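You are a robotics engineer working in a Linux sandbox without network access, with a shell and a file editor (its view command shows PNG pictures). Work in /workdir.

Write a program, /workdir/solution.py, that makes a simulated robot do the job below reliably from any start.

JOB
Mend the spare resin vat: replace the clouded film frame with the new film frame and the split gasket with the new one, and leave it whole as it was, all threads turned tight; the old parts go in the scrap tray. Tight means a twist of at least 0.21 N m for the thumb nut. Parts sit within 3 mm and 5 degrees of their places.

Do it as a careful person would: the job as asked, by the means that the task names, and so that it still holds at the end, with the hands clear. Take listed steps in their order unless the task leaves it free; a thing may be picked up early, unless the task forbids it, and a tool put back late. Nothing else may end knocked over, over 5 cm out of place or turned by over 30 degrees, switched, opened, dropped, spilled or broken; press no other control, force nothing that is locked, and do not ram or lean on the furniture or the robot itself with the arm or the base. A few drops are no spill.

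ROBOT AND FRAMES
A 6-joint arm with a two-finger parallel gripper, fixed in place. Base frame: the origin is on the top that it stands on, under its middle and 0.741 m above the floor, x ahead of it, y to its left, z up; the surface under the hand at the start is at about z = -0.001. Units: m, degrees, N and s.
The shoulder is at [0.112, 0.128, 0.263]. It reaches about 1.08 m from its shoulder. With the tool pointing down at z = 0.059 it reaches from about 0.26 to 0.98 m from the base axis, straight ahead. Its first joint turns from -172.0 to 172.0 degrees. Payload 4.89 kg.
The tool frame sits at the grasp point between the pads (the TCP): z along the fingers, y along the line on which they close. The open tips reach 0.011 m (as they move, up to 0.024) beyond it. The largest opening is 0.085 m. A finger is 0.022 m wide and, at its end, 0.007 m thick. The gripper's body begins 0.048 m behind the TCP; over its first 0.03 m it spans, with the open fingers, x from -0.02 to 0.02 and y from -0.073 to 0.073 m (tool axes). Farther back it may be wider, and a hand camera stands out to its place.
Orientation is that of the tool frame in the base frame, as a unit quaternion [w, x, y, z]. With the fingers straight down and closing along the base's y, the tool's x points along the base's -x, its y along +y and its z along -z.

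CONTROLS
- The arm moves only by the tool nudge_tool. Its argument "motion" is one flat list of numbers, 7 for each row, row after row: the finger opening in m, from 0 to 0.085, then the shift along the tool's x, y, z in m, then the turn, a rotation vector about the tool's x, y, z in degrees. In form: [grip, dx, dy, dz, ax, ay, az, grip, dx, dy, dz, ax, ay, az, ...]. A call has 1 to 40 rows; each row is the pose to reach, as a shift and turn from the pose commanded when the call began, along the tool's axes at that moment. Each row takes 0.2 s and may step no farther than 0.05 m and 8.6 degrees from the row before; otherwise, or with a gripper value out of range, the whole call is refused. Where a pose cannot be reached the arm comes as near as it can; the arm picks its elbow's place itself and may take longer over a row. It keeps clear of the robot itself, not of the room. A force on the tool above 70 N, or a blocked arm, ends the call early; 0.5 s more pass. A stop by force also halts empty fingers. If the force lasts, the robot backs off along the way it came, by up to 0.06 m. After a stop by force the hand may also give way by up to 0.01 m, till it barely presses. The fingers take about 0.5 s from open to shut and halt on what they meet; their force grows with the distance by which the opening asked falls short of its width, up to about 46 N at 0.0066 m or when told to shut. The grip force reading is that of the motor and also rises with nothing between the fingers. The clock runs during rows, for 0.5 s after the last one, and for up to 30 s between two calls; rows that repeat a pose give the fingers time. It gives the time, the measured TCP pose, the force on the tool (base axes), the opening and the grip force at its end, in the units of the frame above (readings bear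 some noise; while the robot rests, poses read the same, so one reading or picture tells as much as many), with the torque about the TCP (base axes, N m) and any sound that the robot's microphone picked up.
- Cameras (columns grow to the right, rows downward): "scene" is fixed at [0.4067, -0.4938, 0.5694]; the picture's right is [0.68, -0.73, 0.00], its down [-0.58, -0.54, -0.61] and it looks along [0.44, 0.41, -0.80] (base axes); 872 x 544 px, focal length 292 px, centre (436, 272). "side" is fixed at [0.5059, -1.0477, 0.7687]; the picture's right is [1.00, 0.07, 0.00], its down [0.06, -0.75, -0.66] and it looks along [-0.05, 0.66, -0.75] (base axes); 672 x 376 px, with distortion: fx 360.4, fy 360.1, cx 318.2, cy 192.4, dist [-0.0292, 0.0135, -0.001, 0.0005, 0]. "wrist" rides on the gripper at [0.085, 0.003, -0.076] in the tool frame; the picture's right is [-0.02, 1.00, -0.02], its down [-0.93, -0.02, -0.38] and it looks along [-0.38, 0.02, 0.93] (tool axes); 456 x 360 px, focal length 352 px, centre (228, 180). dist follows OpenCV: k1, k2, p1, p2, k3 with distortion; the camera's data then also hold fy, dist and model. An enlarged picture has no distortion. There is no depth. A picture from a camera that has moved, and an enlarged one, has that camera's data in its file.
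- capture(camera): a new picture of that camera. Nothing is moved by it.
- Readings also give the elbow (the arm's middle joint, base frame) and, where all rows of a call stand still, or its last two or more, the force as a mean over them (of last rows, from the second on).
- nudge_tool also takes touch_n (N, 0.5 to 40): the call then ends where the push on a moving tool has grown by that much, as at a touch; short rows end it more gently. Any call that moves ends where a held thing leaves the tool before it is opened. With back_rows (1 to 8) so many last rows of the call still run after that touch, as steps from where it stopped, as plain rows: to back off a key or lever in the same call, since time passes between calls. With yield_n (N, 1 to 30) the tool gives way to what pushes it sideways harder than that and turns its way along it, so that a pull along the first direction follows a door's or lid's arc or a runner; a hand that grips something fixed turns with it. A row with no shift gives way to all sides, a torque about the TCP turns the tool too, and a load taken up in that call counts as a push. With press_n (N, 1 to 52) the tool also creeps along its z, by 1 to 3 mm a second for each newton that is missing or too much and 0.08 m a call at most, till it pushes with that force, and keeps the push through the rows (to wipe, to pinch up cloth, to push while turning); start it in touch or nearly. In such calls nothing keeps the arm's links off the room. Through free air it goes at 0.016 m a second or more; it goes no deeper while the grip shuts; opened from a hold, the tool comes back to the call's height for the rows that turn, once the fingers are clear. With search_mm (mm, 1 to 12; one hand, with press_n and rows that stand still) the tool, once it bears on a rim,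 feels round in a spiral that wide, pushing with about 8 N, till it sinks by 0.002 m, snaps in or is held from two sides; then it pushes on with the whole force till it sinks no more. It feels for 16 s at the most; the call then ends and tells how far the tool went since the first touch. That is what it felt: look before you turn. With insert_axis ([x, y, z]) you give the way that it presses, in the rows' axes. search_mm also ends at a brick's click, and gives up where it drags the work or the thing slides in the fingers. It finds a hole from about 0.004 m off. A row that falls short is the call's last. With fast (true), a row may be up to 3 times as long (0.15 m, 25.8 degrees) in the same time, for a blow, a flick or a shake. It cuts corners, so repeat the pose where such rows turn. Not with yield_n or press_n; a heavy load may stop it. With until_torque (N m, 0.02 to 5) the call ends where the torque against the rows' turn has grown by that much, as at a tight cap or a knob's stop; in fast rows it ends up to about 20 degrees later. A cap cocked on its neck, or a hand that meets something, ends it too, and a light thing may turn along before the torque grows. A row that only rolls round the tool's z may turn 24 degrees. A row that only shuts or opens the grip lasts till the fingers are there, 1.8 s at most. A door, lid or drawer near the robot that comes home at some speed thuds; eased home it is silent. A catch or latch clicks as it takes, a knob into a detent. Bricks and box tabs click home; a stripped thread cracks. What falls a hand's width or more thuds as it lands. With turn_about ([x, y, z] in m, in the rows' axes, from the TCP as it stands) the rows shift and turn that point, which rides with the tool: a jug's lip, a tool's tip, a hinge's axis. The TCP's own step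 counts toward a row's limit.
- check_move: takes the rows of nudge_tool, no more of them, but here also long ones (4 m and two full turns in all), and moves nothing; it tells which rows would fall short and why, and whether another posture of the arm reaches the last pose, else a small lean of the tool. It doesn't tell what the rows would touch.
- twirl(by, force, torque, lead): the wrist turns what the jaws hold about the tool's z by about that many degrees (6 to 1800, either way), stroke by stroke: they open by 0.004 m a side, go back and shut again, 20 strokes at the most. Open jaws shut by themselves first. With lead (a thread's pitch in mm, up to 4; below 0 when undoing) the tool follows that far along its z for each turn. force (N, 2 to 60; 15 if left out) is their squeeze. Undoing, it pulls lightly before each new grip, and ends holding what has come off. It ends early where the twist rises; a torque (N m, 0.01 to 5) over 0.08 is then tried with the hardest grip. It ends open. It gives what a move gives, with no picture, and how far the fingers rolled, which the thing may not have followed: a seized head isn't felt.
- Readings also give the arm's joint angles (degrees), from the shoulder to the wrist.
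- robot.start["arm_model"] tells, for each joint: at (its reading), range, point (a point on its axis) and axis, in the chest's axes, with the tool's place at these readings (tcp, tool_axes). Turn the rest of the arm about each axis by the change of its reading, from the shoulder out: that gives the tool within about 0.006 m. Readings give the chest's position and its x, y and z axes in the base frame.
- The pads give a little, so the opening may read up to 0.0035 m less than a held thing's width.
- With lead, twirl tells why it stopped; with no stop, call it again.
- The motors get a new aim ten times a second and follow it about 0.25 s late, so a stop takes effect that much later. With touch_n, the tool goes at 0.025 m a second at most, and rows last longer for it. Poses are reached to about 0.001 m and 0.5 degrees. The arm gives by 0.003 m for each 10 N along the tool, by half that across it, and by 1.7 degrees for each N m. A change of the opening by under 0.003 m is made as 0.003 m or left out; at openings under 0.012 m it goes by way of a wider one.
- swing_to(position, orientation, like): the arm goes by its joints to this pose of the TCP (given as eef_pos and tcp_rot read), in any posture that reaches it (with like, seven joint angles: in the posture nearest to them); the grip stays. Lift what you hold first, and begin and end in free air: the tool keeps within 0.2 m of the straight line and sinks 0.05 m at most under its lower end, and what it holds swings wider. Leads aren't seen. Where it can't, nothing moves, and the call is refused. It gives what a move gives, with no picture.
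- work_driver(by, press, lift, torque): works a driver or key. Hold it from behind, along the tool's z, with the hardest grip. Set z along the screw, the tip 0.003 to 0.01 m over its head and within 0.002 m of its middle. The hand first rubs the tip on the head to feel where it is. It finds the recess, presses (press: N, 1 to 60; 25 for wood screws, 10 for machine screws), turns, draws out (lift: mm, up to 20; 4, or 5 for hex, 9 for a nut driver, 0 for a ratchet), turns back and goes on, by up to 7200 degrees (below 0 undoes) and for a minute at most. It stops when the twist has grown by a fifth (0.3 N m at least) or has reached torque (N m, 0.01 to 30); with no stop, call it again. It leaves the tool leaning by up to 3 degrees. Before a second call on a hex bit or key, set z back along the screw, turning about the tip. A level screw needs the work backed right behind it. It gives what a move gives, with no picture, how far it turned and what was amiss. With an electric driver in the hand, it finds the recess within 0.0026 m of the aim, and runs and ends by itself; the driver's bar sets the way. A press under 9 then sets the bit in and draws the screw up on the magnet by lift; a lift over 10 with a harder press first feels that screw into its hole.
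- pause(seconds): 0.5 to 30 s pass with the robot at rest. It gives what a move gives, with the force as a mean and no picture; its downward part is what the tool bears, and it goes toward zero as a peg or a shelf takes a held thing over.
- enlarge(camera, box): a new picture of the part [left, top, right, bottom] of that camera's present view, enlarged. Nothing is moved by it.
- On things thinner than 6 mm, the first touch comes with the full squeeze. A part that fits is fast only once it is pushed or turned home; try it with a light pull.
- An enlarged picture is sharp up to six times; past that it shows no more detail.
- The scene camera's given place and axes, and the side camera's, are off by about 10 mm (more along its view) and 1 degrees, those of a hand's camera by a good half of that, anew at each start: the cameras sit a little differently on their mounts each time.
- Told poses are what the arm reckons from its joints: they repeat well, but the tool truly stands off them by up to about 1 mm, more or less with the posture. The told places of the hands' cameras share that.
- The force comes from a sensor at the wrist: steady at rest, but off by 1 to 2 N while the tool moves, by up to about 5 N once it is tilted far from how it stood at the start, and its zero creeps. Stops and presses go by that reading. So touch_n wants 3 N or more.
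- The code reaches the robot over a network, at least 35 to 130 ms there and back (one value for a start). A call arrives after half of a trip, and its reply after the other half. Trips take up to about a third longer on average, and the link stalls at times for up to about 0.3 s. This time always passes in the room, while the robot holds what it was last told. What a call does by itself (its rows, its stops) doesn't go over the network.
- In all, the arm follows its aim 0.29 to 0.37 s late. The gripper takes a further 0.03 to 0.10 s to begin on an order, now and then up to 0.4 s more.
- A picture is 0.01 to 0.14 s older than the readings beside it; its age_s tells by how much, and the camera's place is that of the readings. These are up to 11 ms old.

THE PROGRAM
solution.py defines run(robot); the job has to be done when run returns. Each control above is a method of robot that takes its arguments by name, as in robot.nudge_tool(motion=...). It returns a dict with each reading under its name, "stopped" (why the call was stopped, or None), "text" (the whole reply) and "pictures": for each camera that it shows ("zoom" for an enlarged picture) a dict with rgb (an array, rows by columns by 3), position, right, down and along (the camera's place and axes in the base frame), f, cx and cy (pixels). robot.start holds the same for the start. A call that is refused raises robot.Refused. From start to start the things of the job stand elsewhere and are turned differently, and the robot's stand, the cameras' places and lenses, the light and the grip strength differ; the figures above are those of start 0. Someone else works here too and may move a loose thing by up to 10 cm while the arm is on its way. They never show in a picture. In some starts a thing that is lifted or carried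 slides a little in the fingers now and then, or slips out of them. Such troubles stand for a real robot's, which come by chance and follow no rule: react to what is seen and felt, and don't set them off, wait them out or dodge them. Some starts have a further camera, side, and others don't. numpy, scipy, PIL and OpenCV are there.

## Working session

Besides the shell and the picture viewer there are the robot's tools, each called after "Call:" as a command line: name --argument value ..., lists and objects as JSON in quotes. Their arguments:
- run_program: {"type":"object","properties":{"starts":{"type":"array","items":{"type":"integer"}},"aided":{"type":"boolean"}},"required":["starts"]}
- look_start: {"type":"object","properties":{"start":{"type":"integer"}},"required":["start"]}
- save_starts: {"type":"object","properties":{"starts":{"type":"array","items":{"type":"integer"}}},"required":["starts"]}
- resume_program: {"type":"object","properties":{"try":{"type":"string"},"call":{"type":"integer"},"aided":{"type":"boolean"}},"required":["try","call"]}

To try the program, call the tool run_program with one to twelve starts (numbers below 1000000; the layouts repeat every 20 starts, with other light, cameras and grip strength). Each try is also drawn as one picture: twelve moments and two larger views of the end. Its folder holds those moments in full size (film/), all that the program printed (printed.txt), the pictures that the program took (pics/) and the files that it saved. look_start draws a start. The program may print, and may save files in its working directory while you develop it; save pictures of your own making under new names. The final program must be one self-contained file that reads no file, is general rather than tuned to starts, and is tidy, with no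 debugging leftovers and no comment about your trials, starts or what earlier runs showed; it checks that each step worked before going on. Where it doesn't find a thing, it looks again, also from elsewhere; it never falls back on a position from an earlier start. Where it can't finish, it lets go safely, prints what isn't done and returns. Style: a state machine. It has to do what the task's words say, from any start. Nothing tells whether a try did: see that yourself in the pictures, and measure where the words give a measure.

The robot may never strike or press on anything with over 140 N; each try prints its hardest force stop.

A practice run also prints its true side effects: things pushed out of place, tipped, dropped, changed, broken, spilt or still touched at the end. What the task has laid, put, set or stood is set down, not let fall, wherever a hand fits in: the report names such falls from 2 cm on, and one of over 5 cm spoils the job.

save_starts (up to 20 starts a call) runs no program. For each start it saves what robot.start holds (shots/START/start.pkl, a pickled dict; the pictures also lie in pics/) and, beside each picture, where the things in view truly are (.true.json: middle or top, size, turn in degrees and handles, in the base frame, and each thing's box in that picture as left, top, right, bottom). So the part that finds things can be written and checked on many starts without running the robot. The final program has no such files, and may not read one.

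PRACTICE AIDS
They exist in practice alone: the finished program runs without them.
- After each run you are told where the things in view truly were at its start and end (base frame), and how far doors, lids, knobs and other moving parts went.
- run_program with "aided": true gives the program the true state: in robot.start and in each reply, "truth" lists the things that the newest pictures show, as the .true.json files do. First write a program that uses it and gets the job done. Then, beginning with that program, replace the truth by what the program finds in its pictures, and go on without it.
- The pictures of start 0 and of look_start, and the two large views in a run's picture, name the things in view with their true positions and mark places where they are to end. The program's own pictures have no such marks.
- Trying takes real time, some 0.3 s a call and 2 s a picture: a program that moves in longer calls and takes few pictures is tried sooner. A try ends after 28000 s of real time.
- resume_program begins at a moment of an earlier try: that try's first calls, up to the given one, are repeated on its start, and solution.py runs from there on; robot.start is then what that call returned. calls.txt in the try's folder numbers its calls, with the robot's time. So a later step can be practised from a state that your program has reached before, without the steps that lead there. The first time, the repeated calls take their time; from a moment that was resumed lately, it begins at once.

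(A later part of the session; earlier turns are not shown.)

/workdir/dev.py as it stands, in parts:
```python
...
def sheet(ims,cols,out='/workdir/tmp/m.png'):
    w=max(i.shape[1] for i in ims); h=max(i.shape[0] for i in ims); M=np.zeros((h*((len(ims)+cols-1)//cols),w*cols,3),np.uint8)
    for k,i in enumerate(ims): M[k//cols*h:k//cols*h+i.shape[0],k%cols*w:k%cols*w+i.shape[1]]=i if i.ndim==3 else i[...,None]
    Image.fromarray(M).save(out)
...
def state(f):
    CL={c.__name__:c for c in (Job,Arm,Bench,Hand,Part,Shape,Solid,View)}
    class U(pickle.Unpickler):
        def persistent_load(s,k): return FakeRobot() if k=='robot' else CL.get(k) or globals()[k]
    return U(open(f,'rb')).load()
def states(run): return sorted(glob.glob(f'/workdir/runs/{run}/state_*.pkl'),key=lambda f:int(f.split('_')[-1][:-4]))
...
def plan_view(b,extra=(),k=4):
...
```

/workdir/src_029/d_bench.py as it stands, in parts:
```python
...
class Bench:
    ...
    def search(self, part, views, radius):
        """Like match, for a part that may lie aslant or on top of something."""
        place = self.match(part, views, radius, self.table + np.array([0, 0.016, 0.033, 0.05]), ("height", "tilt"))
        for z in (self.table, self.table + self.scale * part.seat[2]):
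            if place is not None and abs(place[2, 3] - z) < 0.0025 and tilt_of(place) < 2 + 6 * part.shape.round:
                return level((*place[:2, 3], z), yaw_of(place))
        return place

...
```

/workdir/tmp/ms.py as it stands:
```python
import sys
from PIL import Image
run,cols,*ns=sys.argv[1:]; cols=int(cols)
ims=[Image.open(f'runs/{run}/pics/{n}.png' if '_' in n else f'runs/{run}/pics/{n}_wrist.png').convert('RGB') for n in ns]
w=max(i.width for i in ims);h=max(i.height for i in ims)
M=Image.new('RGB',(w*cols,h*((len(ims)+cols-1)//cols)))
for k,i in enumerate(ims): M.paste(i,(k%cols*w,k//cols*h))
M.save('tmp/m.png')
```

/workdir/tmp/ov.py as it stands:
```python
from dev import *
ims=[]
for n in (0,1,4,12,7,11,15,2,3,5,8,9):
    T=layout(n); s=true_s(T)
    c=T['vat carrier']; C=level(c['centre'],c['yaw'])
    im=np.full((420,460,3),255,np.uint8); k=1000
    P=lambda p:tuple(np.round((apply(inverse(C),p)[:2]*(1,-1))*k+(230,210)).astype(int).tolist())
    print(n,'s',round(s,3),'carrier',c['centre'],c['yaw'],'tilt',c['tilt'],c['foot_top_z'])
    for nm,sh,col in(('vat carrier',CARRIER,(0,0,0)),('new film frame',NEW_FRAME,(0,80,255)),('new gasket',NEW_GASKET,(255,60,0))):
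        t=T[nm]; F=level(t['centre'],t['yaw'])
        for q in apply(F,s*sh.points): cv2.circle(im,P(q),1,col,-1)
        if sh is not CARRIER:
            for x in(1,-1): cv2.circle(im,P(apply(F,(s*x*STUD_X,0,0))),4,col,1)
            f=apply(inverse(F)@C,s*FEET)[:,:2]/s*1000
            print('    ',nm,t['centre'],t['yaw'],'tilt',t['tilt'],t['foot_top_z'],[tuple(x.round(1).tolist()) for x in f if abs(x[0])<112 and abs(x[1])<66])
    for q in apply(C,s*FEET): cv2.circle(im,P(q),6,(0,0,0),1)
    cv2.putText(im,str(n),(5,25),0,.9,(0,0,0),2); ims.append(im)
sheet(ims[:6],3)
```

View /workdir/tmp/m.png

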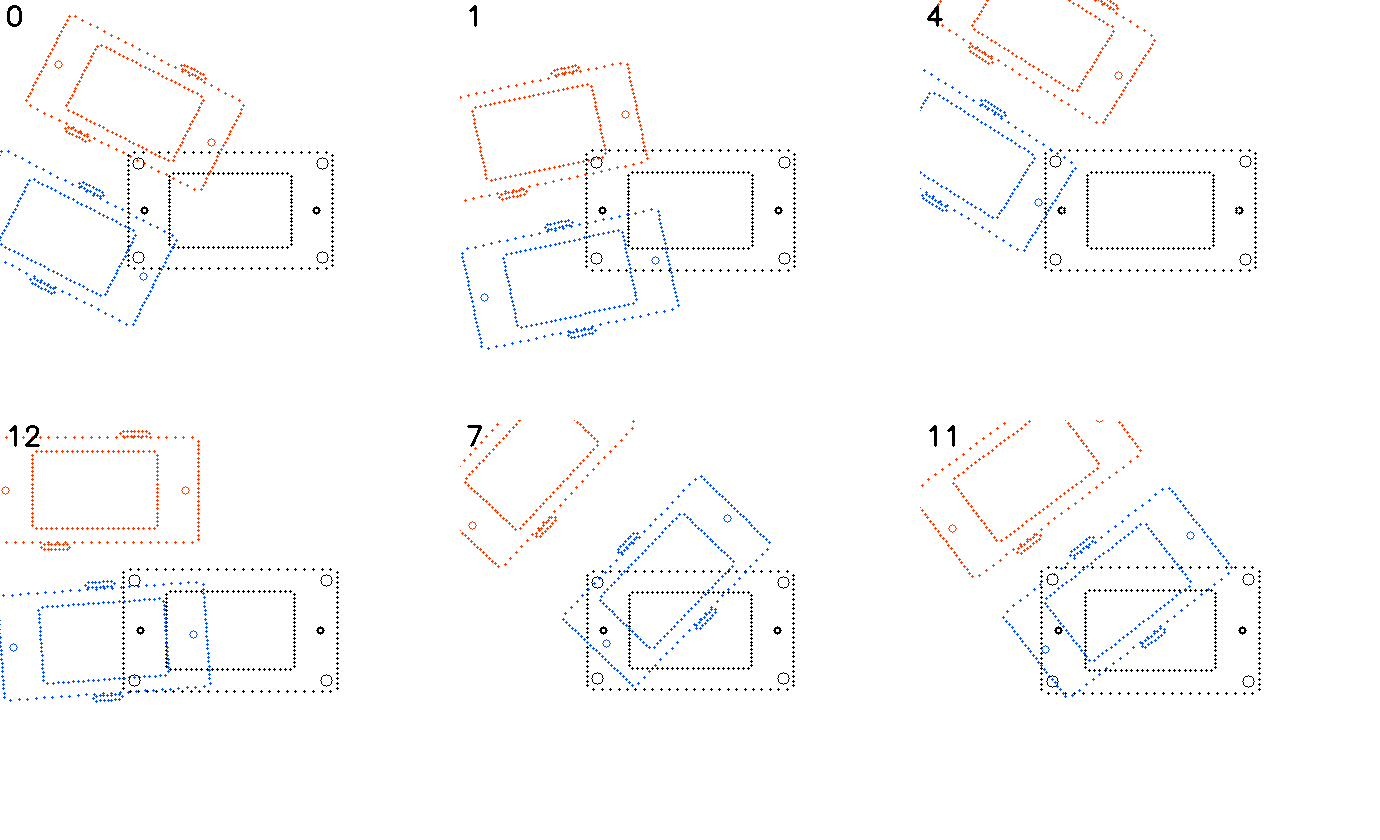

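```bash
cd /workdir && ls runs/012_start12/pics runs/009_start12/pics runs/010_start12/pics runs/009_start7/pics | grep -v json | tr '\n' ' '; ls runs/012_start12; head -c 1500 runs/009_start12/printed.txt
```

```text
runs/009_start12/pics: 000_scene.png 000_side.png 000_wrist.png 004_wrist.png 026_wrist.png 028_wrist.png 030_wrist.png 033_wrist.png 035_wrist.png 038_zoom.png  runs/009_start7/pics: 000_scene.png 000_side.png 000_wrist.png 005_wrist.png 027_wrist.png 029_wrist.png 032_wrist.png 034_wrist.png 036_wrist.png 039_zoom.png  runs/010_start12/pics: 000_scene.png 000_side.png 000_wrist.png 007_zoom.png 018_scene.png 021_scene.png 024_scene.png  runs/012_start12/pics: 000_scene.png 000_side.png 000_wrist.png calls.txt
film
film.png
pics
printed.txt
solution.py
top 0.002656157635467983
at wall 27.6 [0.2195, 0.3785, 0.0842] F [-0.2, 0.2, 0.1] T [-0.02, -0.02, -0.01] w 0.024 0.2 stopped in row 3: the force on the tool changed by as much as was asked; the commanded pose now lies on the row's line, as far along as the tool got
gripped 28.7 [0.2195, 0.3785, 0.0842] F [-0.2, 0.2, 0.0] T [-0.04, -0.03, -0.01] w 0.0 37.3 None
lift [-0.04, 0.27, -0.38] 30.9 [0.2195, 0.3795, 0.0942] F [-0.2, 0.2, -0.4] T [-0.03, -0.04, 0.01] w 0.0 37.7 None
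   TRUTH [('vat carrier', [0.178, 0.412, 0.035], 63.0, 5), ('vat body', [0.177, 0.413, 0.037], 63.0, 5)]
lift [-0.22, -0.05, -0.2] 33.1 [0.2196, 0.3794, 0.1038] F [-0.1, -0.3, -0.2] T [0.03, 0.0, -0.02] w 0.0 37.8 None
   TRUTH [('vat carrier', [0.178, 0.412, 0.035], 63.0, 5), ('vat body', [0.177, 0.413, 0.037], 63.0, 5)]
lift [-0.13, 0.13, -0.23] 35.4 [0.2195, 0.3791, 0.114] F [-0.2, 0.3, -0.3] T [-0.05, -0.04, -0.03] w 0.0 37.4 None
   TRUTH [('vat carrier', [0.178, 0.412, 0.035], 63.0, 5), ('vat body', [0.177, 0.413, 0.037], 63.0, 5)]
lift [-0.33, 0.12, -0.18] 37.6 [0.2194, 0.3792, 0.1236] F [-0.2, 0.3, -0.1] T [-0.03, -0.05, -0.01] w 0.0 37.1 None
   TRUTH [('vat carrier', [0.178, 0.412, 0.035], 63.0, 5), ('vat body', [0.177, 0.413, 0.037], 63.0, 5)]
lift [-0.12, -0.03, -0.31] 39.9 [0.2195, 0.3793, 0.1337] F [-0.2, 0.0, -0.5] T [-0.02, -0.03, 0.0] w 0.0 37.3 None
   TRUTH [('vat carrier', [0.178, 0.412, 0.035], 63.0, 5), ('vat body', [0.177, 0.413, 0.037], 63.0, 5)]
pause 43.5 [0.2195, 0.3793, 0.1337] 
```

```bash
cd /workdir && cat > solution.py <<'E'
import numpy as np
from scipy.spatial.transform import Rotation as R
def run(robot):
    r=robot.start; w,x,y,z=r['tcp_rot']; M=R.from_quat([x,y,z,w]).as_matrix(); d=-M[2]
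    print(r['eef_pos'],r['joint angles'])
    r=robot.nudge_tool(motion=[v for k in range(1,7) for v in (0.0183,*map(float,d*0.004*k),0,0,0)]); print(r['eef_pos'],r['contact_force'])
    for i in range(14):
        r=robot.nudge_tool(motion=[0.0183,*map(float,d*0.001),0,0,0]); print(r['eef_pos'],r['contact_force'],r['wrist_torque'],r['stopped'])
        if r['contact_force'][2]>4 or r['stopped']: break
    robot.capture(camera='wrist'); robot.capture(camera='scene')
    robot.nudge_tool(motion=[0.0183,*map(float,-d*0.04),0,0,0])
E
```

```text
(no output)
```

Call:
resume_program --try "029_start36" --call 425 --aided true

```text
start 36: the program ran to its end; ended at 530 s after 7 calls; force stops 0; side effects: none; picture: runs/030_start36/film.png
truly, at the start (base frame, m): vat carrier middle [0.11, 0.731, 0.031], turned -121.0 degrees; new film frame middle [0.262, 0.953, 0.01], turned -133.0 degrees; new gasket middle [0.372, 0.851, 0.01], turned -133.0 degrees; vat body middle [0.11, 0.731, 0.034], turned -121.0 degrees; dust cover middle [0.11, 0.731, 0.059], turned -121.0 degrees; thumb nut middle [0.16, 0.812, 0.062], turned -142.0 degrees; thumb nut middle [0.061, 0.649, 0.061], turned -121.0 degrees; clouded film frame middle [0.11, 0.731, 0.021], turned -121.0 degrees; split gasket middle [0.11, 0.731, 0.024], turned -121.0 degrees; scrap tray top [0.002, 0.372, 0.003], turned -127.0 degrees; scrap tray middle [0.002, 0.372, 0.014], turned -127.0 degrees
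truly, at the end (base frame, m): vat carrier middle [0.11, 0.731, 0.031], turned -121.0 degrees; new film frame middle [0.309, 0.989, 0.01], turned -133.0 degrees; new gasket middle [0.373, 0.849, 0.01], turned -133.0 degrees; vat body middle [0.249, 0.652, 0.016], turned -101.0 degrees; dust cover middle [0.126, 0.522, 0.013], turned -31.0 degrees; thumb nut middle [0.035, 0.597, 0.008], turned -168.0 degrees; thumb nut middle [-0.015, 0.626, 0.008], turned 177.0 degrees; clouded film frame middle [0.057, 0.329, 0.014], turned -127.0 degrees; split gasket middle [-0.047, 0.408, 0.014], turned -127.0 degrees; scrap tray top [0.002, 0.372, 0.003], turned -127.0 degrees; leaflet middle [0.435, 0.549, 0.133], turned -121.0 degrees
[0.346, 0.9422, 0.0617] [67.3, 78.6, 0.0, 26.7, 128.0, 98.1, -161.7]
[0.3451, 0.9426, 0.0389] [-2.4, -1.1, 0.0]
[0.3456, 0.9427, 0.0372] [-2.1, -0.4, -0.1] [0.09, -0.23, -0.03] None
[0.3449, 0.9434, 0.038] [-3.6, 0.8, 3.8] [0.26, -0.33, 0.02] None
[0.3448, 0.9435, 0.0382] [-4.0, 1.1, 5.5] [0.21, -0.38, 0.01] None
```

```bash
cd /workdir && W=260 ./lg 029_start15 318 385 | grep -v "   fit\|   spot\|] fit\|] spot" | head -70
```

```text
[318 424s] . n 4 [0.2673, -0.442, 0.1114] j6 -24.9 F [0.5, 1.0, -0.9] T [-0.16, 0.07, -0.01] w 0.0161 
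[318 424s] STATE free the new parts
[318 424s] STATE fit the new frame
[320 427s] . n 9 [0.3972, -0.667, 0.1918] j6 -80.1 F [0.3, 0.8, -0.9] T [-0.16, 0.05, 0.0] w 0.0853 
[321 427s] found carrier (410.0,-657.8,-3.9 y96.7 t0.0) ERR [ 1. -0.8 -0.3] yaw -0.3 truetilt 0
[323 429s] . n 5 [0.2869, -0.8169, 0.185] j6 -92.9 F [0.8, 0.7, -0.4] T [-0.14, 0.14, 0.0] w 0.0853 
[324 429s] found new frame (299.2,-807.1,-3.9 y99.3 t0.0) ERR [ 0.2 -1.1 -0.7] yaw 0.3 truetilt 0
[326 429s] plan new frame grip (0.0,59.9,30.4 y0.0 t0.0) goal (410.0,-657.8,6.8 y96.7 t0.0) strain [0.0, 0.0]
[328 433s] . n 13 [0.2391, -0.8166, 0.1124] j6 -6.0 F [0.1, 0.5, -0.3] T [-0.1, 0.04, 0.01] w 0.0179 
[329 434s] . n 2 [0.2394, -0.8168, 0.0564] j6 -6.1 F [1.2, 0.7, -0.6] T [-0.12, 0.19, 0.01] w 0.0179 
[330 436s] . n 8 {'touch_n': 6} [0.2393, -0.8168, 0.0263] j6 -6.1 F [0.2, 0.6, 0.0] T [-0.12, 0.04, 0.0] w 0.0179 
[331 438s] . n 1 [0.2393, -0.8168, 0.0263] j6 -6.1 F [0.21, 0.94, 0.01] T [-0.4, 0.0, 0.0] w 0.0052 
[332 443s] . n 22 {'touch_n': 7} [0.2396, -0.817, 0.1121] j6 -6.1 F [0.5, 0.3, -1.8] T [-0.09, 0.15, 0.0] w 0.0052 
[334 445s] . n 5 [0.3509, -0.6642, 0.1121] j6 6.5 F [0.9, 0.6, -1.3] T [-0.14, 0.19, -0.01] w 0.0052 
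[335 447s] . n 21 {'touch_n': 4} [0.3509, -0.665, 0.0907] j6 6.5 F [0.6, 0.1, -0.5] T [0.0, 0.15, -0.04] w 0.0052 TOUCH r7
[336 448s] . n 16 {'touch_n': 4} [0.3509, -0.665, 0.0892] j6 6.5 F [0.1, 0.9, -2.4] T [-0.17, 0.09, -0.01] w 0.0052 TOUCH r3
[337 449s] . n 16 {'touch_n': 4} [0.3509, -0.665, 0.0877] j6 6.4 F [-0.2, 0.6, -1.9] T [-0.12, 0.1, -0.03] w 0.0052 TOUCH r3
[338 450s] . n 15 {'touch_n': 4} [0.3505, -0.6653, 0.0865] j6 6.5 F [0.4, 0.7, -2.2] T [-0.14, 0.14, 0.0] w 0.0052 TOUCH r3
[339 451s] . n 15 {'touch_n': 4} [0.351, -0.6649, 0.0861] j6 6.6 F [0.7, 0.6, -2.0] T [-0.12, 0.17, 0.0] w 0.0052 TOUCH r2
[339 451s] lowered new frame 48.9
[340 458s] . n 3 {'press_n': 4, 'search_mm': 5} [0.3505, -0.6654, 0.0686] j6 6.6 F [-0.21, -0.74, 1.11] T [-0.02, 0.07, -0.04] w 0.0052 stopped in row 3: it sank and bears again, or is held from two sides; the tool went since the first touch: [-0.0003, -0.0004
[341 459s] . n 10 {'touch_n': 4} [0.3509, -0.6661, 0.0678] j6 6.7 F [0.5, -2.2, -2.3] T [-0.22, 0.13, -0.19] w 0.0052 TOUCH r3
[342 460s] . n 10 {'touch_n': 4} [0.3507, -0.6659, 0.0663] j6 6.8 F [0.2, -0.6, -1.4] T [-0.04, 0.09, -0.05] w 0.0052 TOUCH r3
[343 461s] . n 10 {'touch_n': 4} [0.351, -0.6668, 0.0666] j6 6.5 F [0.4, -1.8, -1.2] T [-0.14, 0.09, -0.12] w 0.0052 TOUCH r2
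[343 461s] lowered new frame 29.4
[344 469s] . n 3 {'press_n': 4, 'search_mm': 5} [0.3489, -0.6691, 0.0613] j6 5.1 F [-0.56, -1.86, 2.22] T [-0.23, 0.11, -0.05] w 0.0052 stopped in row 3: it sank and bears again, or is held from two sides; the tool went since the first touch: [-0.0019, -0.0027
[345 470s] . n 9 {'touch_n': 4} [0.3487, -0.6691, 0.0614] j6 5.1 F [-1.0, 0.5, 0.6] T [-0.18, -0.02, -0.07] w 0.0052 TOUCH r2
[346 471s] . n 9 {'touch_n': 4} [0.349, -0.6688, 0.0616] j6 5.3 F [0.0, -0.5, -0.2] T [0.03, 0.04, -0.06] w 0.0052 TOUCH r2
[346 471s] lowered new frame 24.4
[346 471s] SETBACK put_on the new frame does not go into its seat
[346 471s] RECOVER
[347 474s] . n 12 {'touch_n': 7} [0.3459, -0.6718, 0.1049] j6 4.3 F [0.7, 4.0, -2.2] T [0.17, 0.17, 0.3] w 0.0052 
[348 474s] plan new frame grip (0.0,59.9,30.4 y0.0 t0.0) goal (283.8,-797.8,-3.9 y95.4 t0.0) strain [0.0, 0.0]
[350 477s] . n 5 [0.2258, -0.8038, 0.1144] j6 -3.0 F [0.8, 0.7, -1.5] T [-0.15, 0.2, 0.0] w 0.0052 
[351 482s] . n 22 {'touch_n': 4} [0.2245, -0.8044, 0.0387] j6 -3.3 F [-0.1, 0.4, -2.3] T [-0.09, 0.05, -0.01] w 0.0052 TOUCH r22
[352 483s] . n 6 {'touch_n': 4} [0.2256, -0.8043, 0.0359] j6 -3.3 F [0.7, 0.0, -1.6] T [-0.03, 0.19, -0.01] w 0.0052 TOUCH r3
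[353 484s] . n 5 {'touch_n': 4} [0.2255, -0.8046, 0.0356] j6 -3.4 F [0.2, 0.3, -1.9] T [-0.07, 0.12, -0.01] w 0.0052 TOUCH r3
[353 484s] lowered new frame 9.1
[354 486s] . n 1 [0.224, -0.8048, 0.0357] j6 -3.4 F [0.67, 0.25, -0.54] T [-0.07, 0.14, 0.0] w 0.0161 
[355 487s] . n 4 [0.2239, -0.8042, 0.1119] j6 -3.4 F [0.9, 0.0, -0.7] T [-0.02, 0.15, -0.02] w 0.0161 
[355 487s] STATE fit the new frame
[357 491s] . n 13 [0.3982, -0.6666, 0.1912] j6 -80.1 F [1.0, 0.5, -0.7] T [-0.1, 0.14, -0.01] w 0.0853 
[360 493s] . n 4 [0.3523, -0.6748, 0.3248] j6 -83.7 F [1.0, 0.5, -0.2] T [-0.09, 0.16, -0.01] w 0.0853 
[363 498s] . n 22 [0.4587, -0.645, 0.3241] j6 89.9 F [0.6, 0.2, -0.2] T [-0.07, 0.08, -0.01] w 0.0853 
[364 499s] . n 2 [0.4677, -0.6419, 0.3244] j6 105.5 F [0.2, 0.4, -0.8] T [-0.1, 0.04, -0.02] w 0.0853 
[367 505s] . n 4 [0.4199, -0.6548, 0.1919] j6 102.9 F [0.6, 0.5, -0.1] T [-0.1, 0.1, 0.0] w 0.0853 
[370 510s] . n 22 [0.3983, -0.671, 0.1919] j6 -64.1 F [0.3, 1.0, -1.4] T [-0.16, 0.05, -0.01] w 0.0853 
[371 511s] . n 2 [0.3965, -0.6722, 0.1923] j6 -79.0 F [0.9, 0.6, -0.1] T [-0.12, 0.14, -0.01] w 0.0853 
[372 511s] found carrier (407.2,-663.9,-3.9 y95.4 t0.0) ERR [-0.8 -0.9 -0.3] yaw 0.4 truetilt 0
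[374 516s] . n 5 [0.2715, -0.8074, 0.185] j6 -89.8 F [0.1, 0.2, -0.9] T [-0.04, 0.03, -0.01] w 0.0853 
[375 516s] found new frame (285.6,-798.1,-3.9 y95.6 t0.0) ERR [-0.4 -1.1 -0.7] yaw -0.4 truetilt 0
[377 516s] plan new frame grip (0.0,59.9,30.4 y0.0 t0.0) goal (407.2,-663.9,6.8 y95.4 t0.0) strain [0.0, 0.0]
[379 519s] . n 12 [0.2258, -0.8038, 0.1126] j6 -3.4 F [0.3, 0.8, -1.0] T [-0.15, 0.06, 0.0] w 0.0187 
[380 520s] . n 2 [0.2263, -0.804, 0.0563] j6 -3.6 F [0.9, 1.0, -0.7] T [-0.17, 0.13, 0.0] w 0.0187 
[381 522s] . n 8 {'touch_n': 6} [0.2263, -0.8042, 0.0261] j6 -3.6 F [0.2, 0.3, -0.1] T [-0.07, 0.02, -0.01] w 0.0187 
[382 523s] . n 1 [0.2263, -0.8042, 0.0261] j6 -3.0 F [0.42, 0.69, 0.27] T [-0.11, 0.04, 0.02] w 0.0052 
[383 528s] . n 22 {'touch_n': 7} [0.2266, -0.8041, 0.1118] j6 -3.0 F [0.9, 0.6, -2.6] T [-0.13, 0.2, -0.01] w 0.0052 
[385 530s] . n 5 [0.3479, -0.6692, 0.1113] j6 7.3 F [0.3, 0.4, -1.1] T [-0.09, 0.1, -0.01] w 0.0052 
```

```bash
cd /workdir && for d in runs/028_* runs/029_*; do echo -n "$(basename $d): "; awk '/STATE fit the new frame/{on=1} on&&/lowered/{printf "%s%s ", substr($(NF-1),1,2), $NF}' $d/log.txt; echo; done; grep -h "found" runs/029_*/log.txt runs/028_*/log.txt | python3 -c "
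import sys,re,collections,numpy as np
D=collections.defaultdict(list)
for l in sys.stdin:
    m=re.search(r'found (.*?) \(.*ERR \[(.*?)\] yaw (\S+)',l)
    if m: D[m[1]].append([*map(float,m[2].split()),float(m[3])])
for k,v in D.items():
    v=np.array(v); print(k,len(v),'rms',np.sqrt((v**2).mean(0)).round(2),'max',np.abs(v).max(0).round(1),'meanz',v[:,2].mean().round(2))
"
```

```text
028_start14: fr-0.0 fr30.5 fr0.1 ga46.7 ga1.3 bo43.7 bo0.5 nu-1.2 nu5.5 nu-0.8 co0.7 
028_start15: 
028_start18: fr48.3 fr0.5 ga28.5 ga0.0 bo-0.2 nu4.5 nu-1.3 nu4.6 nu-1.3 co2.3 co-0.4 
028_start19: 
028_start36: 
028_start5: fr0.9 ga28.3 ga0.8 bo0.5 nu4.5 nu-2.5 nu4.2 nu-2.6 co0.0 
028_start7: 
028_start8: fr0.5 ga46.8 ga0.7 bo0.1 nu3.8 nu-2.0 nu4.2 nu-1.7 co5.0 co1.8 
029_start10: fr1.4 ga1.2 bo1.0 nu3.7 nu-1.0 nu-0.6 co0.4 
029_start11: 
029_start13: fr49.9 fr0.5 ga46.5 ga0.1 bo27.3 bo0.2 nu4.3 nu-1.0 nu4.9 nu-0.7 co1.1 
029_start15: fr48.9 fr29.4 fr24.4 fr9.1 fr0.1 ga1.0 bo0.7 nu4.8 nu-1.4 nu-1.6 co0.6 
029_start17: fr0.2 ga30.6 ga0.2 bo0.3 nu-0.3 nu4.9 nu-1.2 co3.5 co0.5 
029_start19: fr47.6 fr5.3 ga47.6 ga0.1 bo0.8 nu-1.5 nu5.0 nu-1.1 co4.4 co0.2 
029_start2: fr0.9 ga0.9 bo0.6 nu-1.7 nu-2.2 co0.1 
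029_start3: fr0.3 ga0.9 bo0.3 nu4.2 nu-0.5 nu-0.1 co0.9 
029_start36: fr2.8 ga49.8 ga1.2 bo0.8 nu4.7 nu-0.9 nu4.9 nu-0.5 co0.1 
029_start6: fr0.6 ga45.4 ga0.4 bo0.3 nu4.2 nu-1.5 nu-1.0 co0.3 
029_start9: fr29.0 fr0.1 ga-0.3 bo-0.1 nu-1.6 nu-1.0 co-0.6 
dust cover 47 rms [0.7  0.46 0.86 0.31] max [2.  1.4 1.6 0.6] meanz -0.47
vat body 158 rms [0.73 0.75 0.95 0.34] max [1.8 2.3 2.2 1.6] meanz -0.49
thumb nut 65 rms [ 0.7   0.64  1.34 52.85] max [ 1.8  1.7  5.5 88.1] meanz -0.77
split gasket 19 rms [0.98 0.53 1.55 0.33] max [2.7 1.1 4.8 0.8] meanz -0.43
clouded frame 16 rms [0.65 0.49 1.14 0.23] max [1.3 1.  2.5 0.5] meanz -0.86
carrier 28 rms [0.87 0.7  1.64 0.27] max [1.6 1.5 3.7 0.5] meanz 0.57
new frame 61 rms [0.8  0.78 0.94 0.28] max [1.9 1.6 2.5 0.5] meanz -0.57
new gasket 43 rms [0.64 0.66 0.99 0.26] max [1.2 1.6 2.4 0.5] meanz -0.57
```

```bash
cd /workdir && cut -c1-220 runs/022_start4/printed.txt | head -40; ls runs/022_start4; cat runs/022_start4/log.txt 2>/dev/null | cut -c1-220 | head -40; tail -45 runs/022_start4/solution.py
```

```text
a 0.0048 [4.6, -6.1, -0.4] ([0.189, -0.612, 0.02], -34.0, 0) ([0.064, -0.462, 0.002], -66.0, 1) 
-8.1 -3.0 | -2.8 -2.6 | -3.4 -3.5 | -3.2 -2.9 | -6.4 -2.4 | -2.6 -2.7 | -6.2 -2.7 | -2.8 -2.9 | -6.1 -2.9 | -2.7 -3.0 | b 0.0048 [2.8, -2.1, -0.1] ([0.186, -0.606, 0.02], -35.0, 0) ([0.063, -0.456, 0.002], -65.0, 1) 
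calls.txt
film
film.png
pics
printed.txt
solution.py
def wrap(x): return (x+180)%360-180
def best(c,yaw): return yaw if abs(wrap(j1at(c)+180-yaw))<=90 else yaw+180
def travel(a,p,yaw,grip=None,h=0.3):
    cur=np.degrees(np.arctan2(a.R[1,0],a.R[0,0]))
    a.go([a.p[0],a.p[1],h],Rdown(cur))
    want=wrap(j1at(p)+180-yaw); d=(j1at(p)-want)-(a.last['joint angles'][0]-j6(a))
    p0=a.p; q=np.array([p[0],p[1],h])
    a.go((p0+q)/2,Rdown(cur+d/2),grip); a.go(q,Rdown(yaw)); a.go(p)
def truths(r):
    T={}
    for t in r['truth']:
        if 'centre' in t or t['name'] not in T: T[t['name']]=t
    return T
def state(a,robot,tag,*names):
    D=truths(robot.capture(camera='side')); D.update(truths(robot.capture(camera='wrist')))
    print(tag,a.last['width'],a.last['contact_force'],*[(D[n]['centre'],D[n]['yaw'],D[n]['tilt']) for n in names if n in D],(a.last['stopped'] or '')[:30])
def zoom_at(robot,cam,pt,size):
    c=robot.start['pictures'][cam] if cam in robot.start.get('pictures',{}) else robot.capture(camera=cam)['pictures'][cam]
    d=np.array(pt)-c['position']; z=d@c['along']; x=c['cx']+c['f']*(d@c['right'])/z; y=c['cy']+c['f']*(d@c['down'])/z; h=c['f']*size/z/2
    H,W=c['rgb'].shape[:2]
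    return robot.enlarge(camera=cam,box=[max(0,int(x-h)),max(0,int(y-h*.62)),min(W,int(x+h)),min(H,int(y+h*.62))])
def run(robot):
    a=Arm(robot); T=truths(robot.start)
    name='new gasket' if T['new gasket']['tilt']==1 else 'new film frame'
    b=T['vat carrier']; s=b['size'][0]/0.211; c=np.array(b['centre'])
    t=T[name]; f=np.array(t['centre']); u=heading(t['yaw']); v=heading(t['yaw']+90)
    off=0.039 if name=='new gasket' else 0
    tabs=[f+k*s*(u*off+v*0.056) for k in (1,-1)]
    g=max(tabs,key=lambda g:np.linalg.norm(g-c))
    if g[0]<0.03: g=min(tabs,key=lambda g:np.linalg.norm(g-c))
    feet=[c+s*(i*0.095*heading(b['yaw'])+j*0.049*heading(b['yaw']+90)) for i in(1,-1) for j in(1,-1)]
    foot=min(feet,key=lambda x:max(abs((x-f)@u)-0.1,abs((x-f)@v)-0.053)).copy(); foot[2]=f[2]
    travel(a,g+Z*0.08,best(g,t['yaw']),0.018)
    a.go(g+Z*0.021,step=0.004,touch_n=4)
    a.go(grip=0)
    d=(g-c)*[1,1,0]; d/=np.linalg.norm(d); e=a.R.T@d
    rows(a,[[0,*(e*0.001*i),0,0,0] for i in range(1,5)])
    for cam in ('scene','side'): zoom_at(robot,cam,foot,0.2)
    state(a,robot,'a','vat carrier',name)
    for k in range(10):
        rows(a,[[0,*(e*0.0005),0,0,0]]); f0=np.array(a.last['contact_force'])@d
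        a.last=robot.pause(seconds=15); print(round(f0,1),round(np.array(a.last['contact_force'])@d,1),end=' | ')
    for cam in ('scene','side'): zoom_at(robot,cam,foot,0.2)
    state(a,robot,'b','vat carrier',name)
    a.go(grip=0.018); a.go(a.p+Z*0.08)
```

```bash
cd /workdir && for r in 011_start0 019_start1 019_start4 020_start4 021_start1 022_start4 010_start4 012_start4; do echo "$r: $(ls runs/$r/pics | grep -v json | tr '\n' ' ')"; done; for r in 012_start0 012_start1 012_start4 012_start12 020_start4 021_start1; do echo == $r; cut -c1-190 runs/$r/printed.txt | head -16; done
```

```text
011_start0: 051_scene.png 052_zoom.png 
019_start1: 000_scene.png 000_side.png 000_wrist.png 026_side.png 027_wrist.png 032_side.png 033_wrist.png 041_zoom.png 043_side.png 044_wrist.png 046_side.png 047_wrist.png 050_side.png 051_wrist.png 053_side.png 054_wrist.png 056_side.png 057_wrist.png 060_side.png 061_wrist.png 063_side.png 064_wrist.png 066_side.png 067_wrist.png 070_side.png 071_wrist.png 072_zoom.png 074_side.png 075_wrist.png 076_zoom.png 
019_start4: 000_scene.png 000_side.png 000_wrist.png 026_side.png 027_wrist.png 032_side.png 033_wrist.png 040_zoom.png 043_side.png 044_wrist.png 046_side.png 047_wrist.png 049_side.png 050_wrist.png 053_side.png 054_wrist.png 056_side.png 057_wrist.png 059_side.png 060_wrist.png 063_side.png 064_wrist.png 066_side.png 067_wrist.png 069_side.png 070_wrist.png 071_zoom.png 073_side.png 074_wrist.png 076_zoom.png 
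020_start4: 034_scene.png 035_side.png 043_side.png 044_wrist.png 047_side.png 048_wrist.png 050_side.png 051_wrist.png 053_side.png 054_wrist.png 057_side.png 058_wrist.png 060_side.png 061_wrist.png 063_side.png 064_wrist.png 065_scene.png 066_zoom.png 068_side.png 069_wrist.png 070_scene.png 071_zoom.png 
021_start1: 034_scene.png 035_side.png 043_side.png 044_wrist.png 046_side.png 047_wrist.png 050_side.png 051_wrist.png 053_side.png 054_wrist.png 056_side.png 057_wrist.png 058_scene.png 059_zoom.png 061_side.png 062_wrist.png 063_scene.png 064_zoom.png 
022_start4: 000_scene.png 000_side.png 000_wrist.png 010_zoom.png 011_zoom.png 012_side.png 013_wrist.png 044_zoom.png 045_zoom.png 046_side.png 047_wrist.png 
010_start4: 000_scene.png 000_side.png 000_wrist.png 007_zoom.png 018_scene.png 021_scene.png 024_scene.png 
012_start4: 000_scene.png 000_side.png 000_wrist.png 010_side.png 011_wrist.png 013_side.png 014_wrist.png 016_side.png 017_wrist.png 020_side.png 021_wrist.png 
== 012_start0
A [[0.076, 0.015]]
0.0047
0 [-2.9, 0.4, -3.6] [-0.02, -0.15, 0.26] ([0.407, -0.24, 0.031], 2.0, 2) ([0.245, -0.275, 0.019], -24.0, 3)
1 [-0.4, 0.1, 0.0] [0.02, -0.04, 0.0] ([0.406, -0.242, 0.029], 2.0, 1) ([0.245, -0.276, 0.011], -24.0, 1)
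2 [-0.4, 0.1, 0.4] [0.0, -0.08, 0.01] ([0.406, -0.242, 0.029], 2.0, 1) ([0.245, -0.276, 0.011], -24.0, 1)
pull [-0.1, 0.0, -0.2] [0.03, 0.01, 0.01] ([0.406, -0.242, 0.029], 2.0, 1) ([0.245, -0.276, 0.011], -24.0, 1)
== 012_start1
A [[0.051, -0.042]]
0.0048
0 [-0.3, 7.6, -3.3] [-0.52, -0.46, 0.04] ([0.358, -0.322, 0.031], -46.0, 2) ([0.309, -0.158, 0.017], -34.0, 2)
1 [0.2, 8.0, -3.2] [-0.51, -0.36, 0.07] ([0.357, -0.325, 0.032], -46.0, 4) ([0.31, -0.16, 0.022], -34.0, 4)
2 [0.4, 8.9, -2.6] [-0.43, -0.14, 0.2] ([0.357, -0.329, 0.035], -47.0, 7) ([0.312, -0.164, 0.027], -35.0, 7)
pull [0.9, -7.2, -4.6] [-0.48, -0.07, 0.39] ([0.353, -0.306, 0.035], -46.0, 7) ([0.305, -0.142, 0.028], -34.0, 7)
== 012_start4
A [[0.082, 0.044]]
0.0048
0 [-1.3, 2.5, -5.2] [-0.14, -0.47, -0.22] ([0.19, -0.614, 0.023], -34.0, 1) ([0.066, -0.463, 0.01], -66.0, 2)
1 [-5.0, 6.7, -4.4] [-0.15, -0.57, -0.28] ([0.192, -0.615, 0.026], -34.0, 3) ([0.068, -0.464, 0.018], -66.0, 3)
2 [-4.7, 6.9, -5.3] [-0.01, -0.34, -0.29] ([0.194, -0.616, 0.028], -34.0, 5) ([0.071, -0.465, 0.026], -67.0, 5)
pull [5.1, -4.9, -7.5] [0.16, -0.39, 0.18] ([0.179, -0.6, 0.029], -32.0, 5) ([0.051, -0.453, 0.026], -65.0, 5)
== 012_start12
A [[0.034, 0.057], [0.027, -0.04]]
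Traceback (most recent call last):
  File "solution.py", line 85, in run
    a.go(g+Z*0.021,step=0.004,touch_n=4)
    ~~~~^^^^^^^^^^^^^^^^^^^^^^^^^^^^^^^^
  File "solution.py", line 22, in go
    s.last=s.r.nudge_tool(motion=[float(x) for x in rows],**kw)
           ~~~~~~~~~~~~~~^^^^^^^^^^^^^^^^^^^^^^^^^^^^^^^^^^^^^^
== 020_start4
0 0.0 [-0.1, 3.7, 9.7] ([0.248, -0.654, 0.045], -33.0, 6) ([0.123, -0.507, 0.01], -65.0, 5) 
1 0.0 [-0.8, 5.8, 16.7] ([0.248, -0.654, 0.045], -33.0, 6) ([0.123, -0.507, 0.01], -65.0, 5) 
2 0.0 [-1.0, 9.1, 26.1] ([0.248, -0.654, 0.045], -33.0, 6) ([0.123, -0.508, 0.01], -65.0, 5) 
3 0.0 [-2.7, 10.0, 35.2] ([0.248, -0.654, 0.044], -33.0, 6) ([0.123, -0.508, 0.009], -65.0, 5) 
4 0.0 [-4.1, 11.6, 41.6] ([0.248, -0.654, 0.045], -32.0, 6) ([0.122, -0.509, 0.01], -65.0, 6) 
5 0.0 [-6.3, 12.3, 50.3] ([0.248, -0.655, 0.045], -32.0, 7) ([0.122, -0.509, 0.01], -65.0, 7) 
6 0.0 [-8.8, 12.6, 58.9] ([0.247, -0.655, 0.045], -32.0, 8) ([0.122, -0.509, 0.01], -64.0, 8) 
end 0.0 [0.0, 0.2, -0.6] ([0.249, -0.654, 0.045], -32.0, 6) ([0.123, -0.509, 0.01], -65.0, 5) 
== 021_start1
0 0.0 [-1.8, 2.9, 12.5] ([0.408, -0.372, 0.044], -45.0, 5) ([0.359, -0.21, 0.015], -33.0, 4) 
1 0.0 [-3.2, 5.5, 23.4] ([0.408, -0.372, 0.044], -45.0, 5) ([0.359, -0.21, 0.015], -33.0, 4) 
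2 0.0 [-6.8, 6.5, 34.1] ([0.408, -0.372, 0.044], -45.0, 5) ([0.359, -0.21, 0.015], -33.0, 4) 
3 0.0 [-5.3, 7.8, 43.6] ([0.409, -0.373, 0.044], -45.0, 5) ([0.36, -0.211, 0.015], -33.0, 4) 
4 0.0 [-7.0, 10.8, 55.7] ([0.409, -0.373, 0.044], -45.0, 5) ([0.36, -0.211, 0.015], -33.0, 4) 
end 0.0 [0.2, 0.6, 0.1] ([0.409, -0.373, 0.044], -45.0, 5) ([0.36, -0.211, 0.015], -33.0, 4) 
```

```bash
cd /workdir && python3 - <<'E'
from PIL import Image
fs=['011_start0/pics/052_zoom.png','020_start4/pics/066_zoom.png','022_start4/pics/010_zoom.png','022_start4/pics/044_zoom.png']
ims=[Image.open('runs/'+f).convert('RGB') for f in fs]; print([i.size for i in ims])
M=Image.new('RGB',(1400,880))
for k,i in enumerate(ims): i.thumbnail((700,440)); M.paste(i,(k%2*700,k//2*440))
M.save('tmp/m.png')
E
```

```text
[(672, 378), (872, 544), (872, 544), (872, 544)]
```

View /workdir/tmp/m.png

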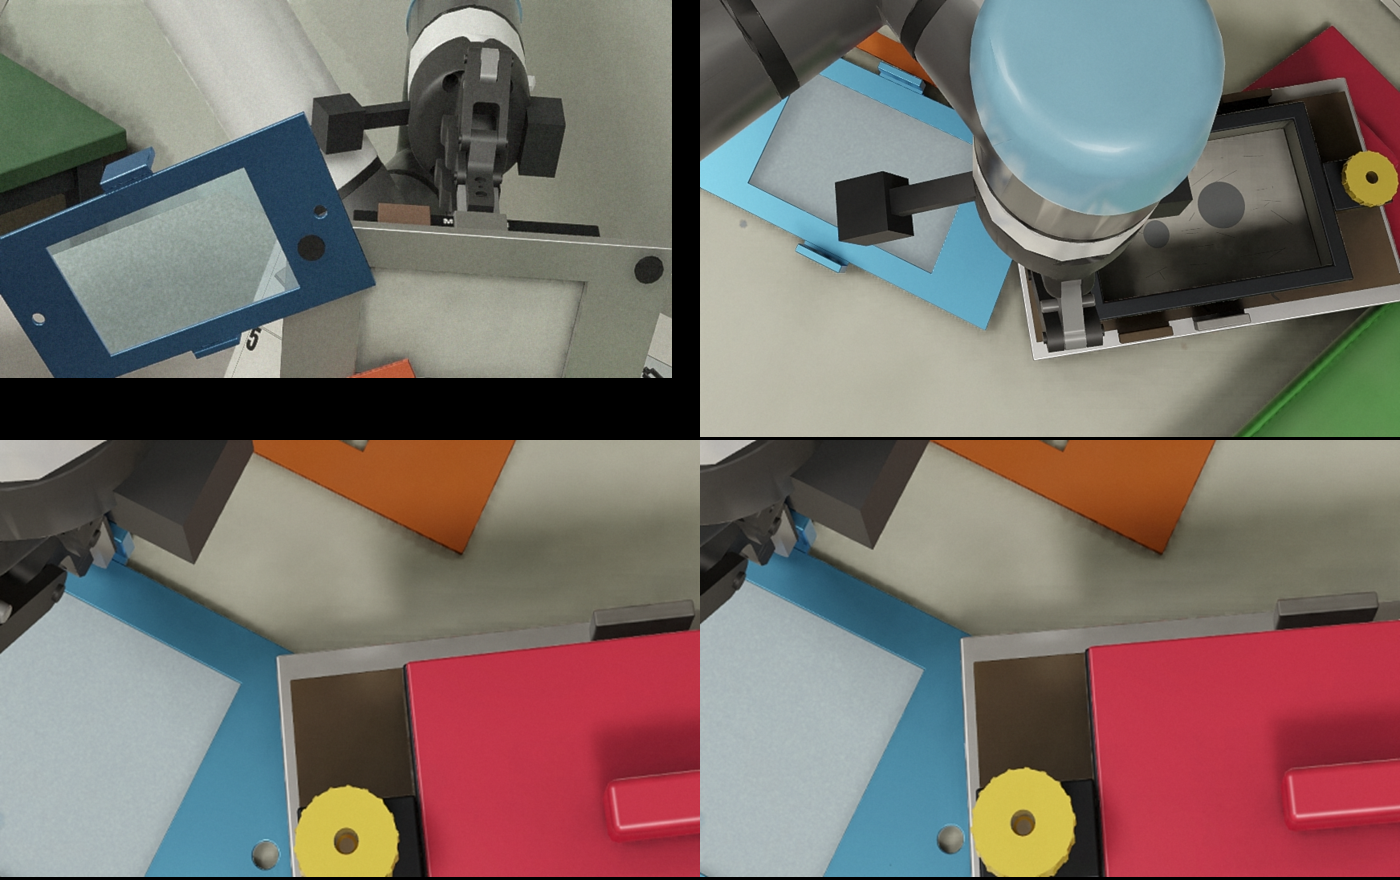

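```bash
cd /workdir
cat > tmp/p7.py <<'E'
from dev import *
j=state(states('028_start7')[1]); b=j.bench
print(b.carrier.place, b.tray[:3,3])
sheet([plan_view(b)],1)
E
./py tmp/p7.py
```

```text
[[ 0.7253 -0.6881 -0.0205  0.3438]
 [ 0.6879  0.7256 -0.0157 -0.8389]
 [ 0.0257 -0.0027  0.9997  0.0056]
 [ 0.      0.      0.      1.    ]] [ 0.2358 -0.4309 -0.0019]
```

View /workdir/tmp/m.png

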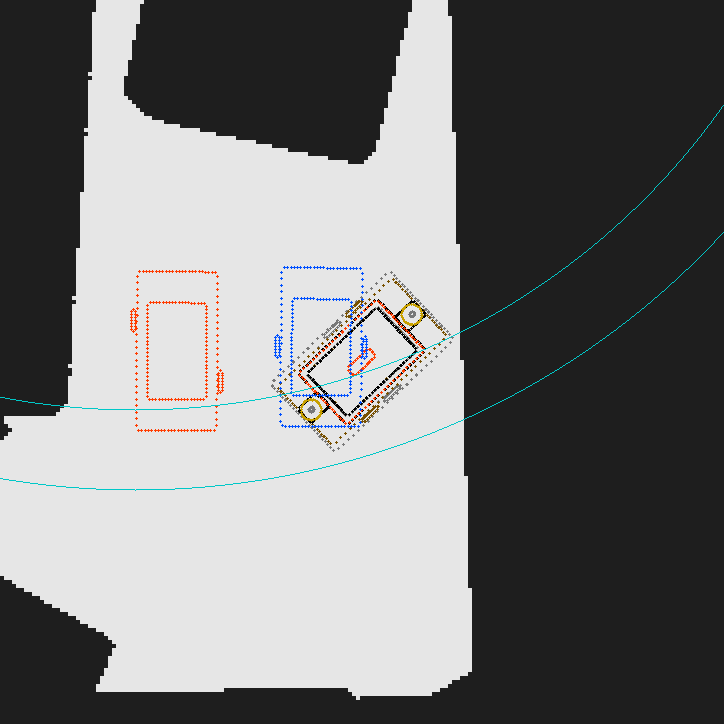

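```bash
cd /workdir && ls runs/028_start7/pics | grep -v json | tr '\n' ' '; python3 - <<'E'
from PIL import Image
import glob
g=sorted(glob.glob('runs/028_start7/pics/*wrist.png'))
fs=['runs/009_start7/pics/039_zoom.png','runs/009_start7/pics/036_wrist.png']+g[-7:]
ims=[Image.open(f).convert('RGB') for f in fs]
M=Image.new('RGB',(456*3,360*3))
for k,i in enumerate(ims): i.thumbnail((456,360)); M.paste(i,(k%3*456,k//3*360))
M.save('tmp/m.png')
E
cut -c1-330 runs/009_start7/printed.txt | head -20
```

```text
000_scene.png 000_side.png 000_wrist.png 002_scene.png 003_side.png 006_wrist.png 010_wrist.png 013_wrist.png 016_wrist.png 020_wrist.png 023_wrist.png 026_wrist.png 030_wrist.png 033_wrist.png 036_wrist.png 040_wrist.png 043_wrist.png 046_wrist.png 050_wrist.png 053_wrist.png 058_wrist.png 061_wrist.png 065_wrist.png 069_wrist.png 078_wrist.png 082_wrist.png 086_wrist.png top -0.0013935960591133015
at wall 29.9 [0.3158, -0.8101, 0.061] F [-0.1, 0.7, 0.8] T [-0.1, -0.02, 0.02] w 0.0241 0.0 None
gripped 31.1 [0.3161, -0.8104, 0.0616] F [-0.3, 0.2, 0.7] T [-0.13, -0.24, 0.04] w 0.0083 48.9 None
lift [-0.19, 1.07, -12.8] 33.2 [0.3156, -0.8096, 0.0671] F [-0.2, 1.7, -12.5] T [0.04, 0.23, 0.04] w 0.0083 48.7 None
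   TRUTH [('vat carrier', [0.343, -0.84, 0.037], 43.0, 2), ('vat body', [0.343, -0.839, 0.042], 43.0, 2)]
lift [0.13, 0.58, -15.14] 36.3 [0.3161, -0.81, 0.0817] F [0.3, 0.5, -14.9] T [0.34, 0.4, 0.0] w 0.0086 48.4 None
   TRUTH [('vat carrier', [0.343, -0.84, 0.051], 43.0, 2), ('vat body', [0.344, -0.84, 0.056], 43.0, 3)]
lift [-0.37, 0.6, -15.13] 38.5 [0.3155, -0.8098, 0.0917] F [-0.3, 0.5, -14.8] T [0.33, 0.31, 0.0] w 0.0086 49.3 None
   TRUTH [('vat carrier', [0.342, -0.84, 0.061], 43.0, 2), ('vat body', [0.343, -0.839, 0.066], 43.0, 3)]
lift [-0.76, 0.44, -15.35] 40.6 [0.3157, -0.8101, 0.1013] F [-0.7, 0.1, -15.6] T [0.4, 0.27, 0.0] w 0.0086 48.2 None
   TRUTH [('vat carrier', [0.343, -0.84, 0.071], 43.0, 2), ('vat body', [0.344, -0.84, 0.075], 43.0, 3)]
lift [-0.78, 0.49, -15.13] 42.8 [0.3161, -0.8096, 0.1114] F [-0.9, 0.3, -15.1] T [0.36, 0.22, 0.01] w 0.0086 48.7 None
   TRUTH [('vat carrier', [0.343, -0.839, 0.081], 43.0, 2), ('vat body', [0.344, -0.839, 0.085], 43.0, 3)]
pause 46.4 [0.3161, -0.8096, 0.1114] F [-0.8, 0.3, -15.2] T [0.37, 0.23, 0.0] w 0.0086 48.9 None
   TRUTH [('vat carrier', [0.343, -0.839, 0.081], 43.0, 2), ('new film frame', [0.29, -0.816, 0.059], 91.0, 5), ('new gasket', [0.113, -0.826, 0.008], 90.0, 0)]
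down 51.3 [0.3155, -0.8107, 0.0629] F [0.3, 0.4, -10.2] T [-0.03, 0.22, 0.0] w 0.0083 48.9 stopped in row 20: the force on the tool changed by as much as was asked; the commanded pose now lies on the row's line, as far along as the tool got
```

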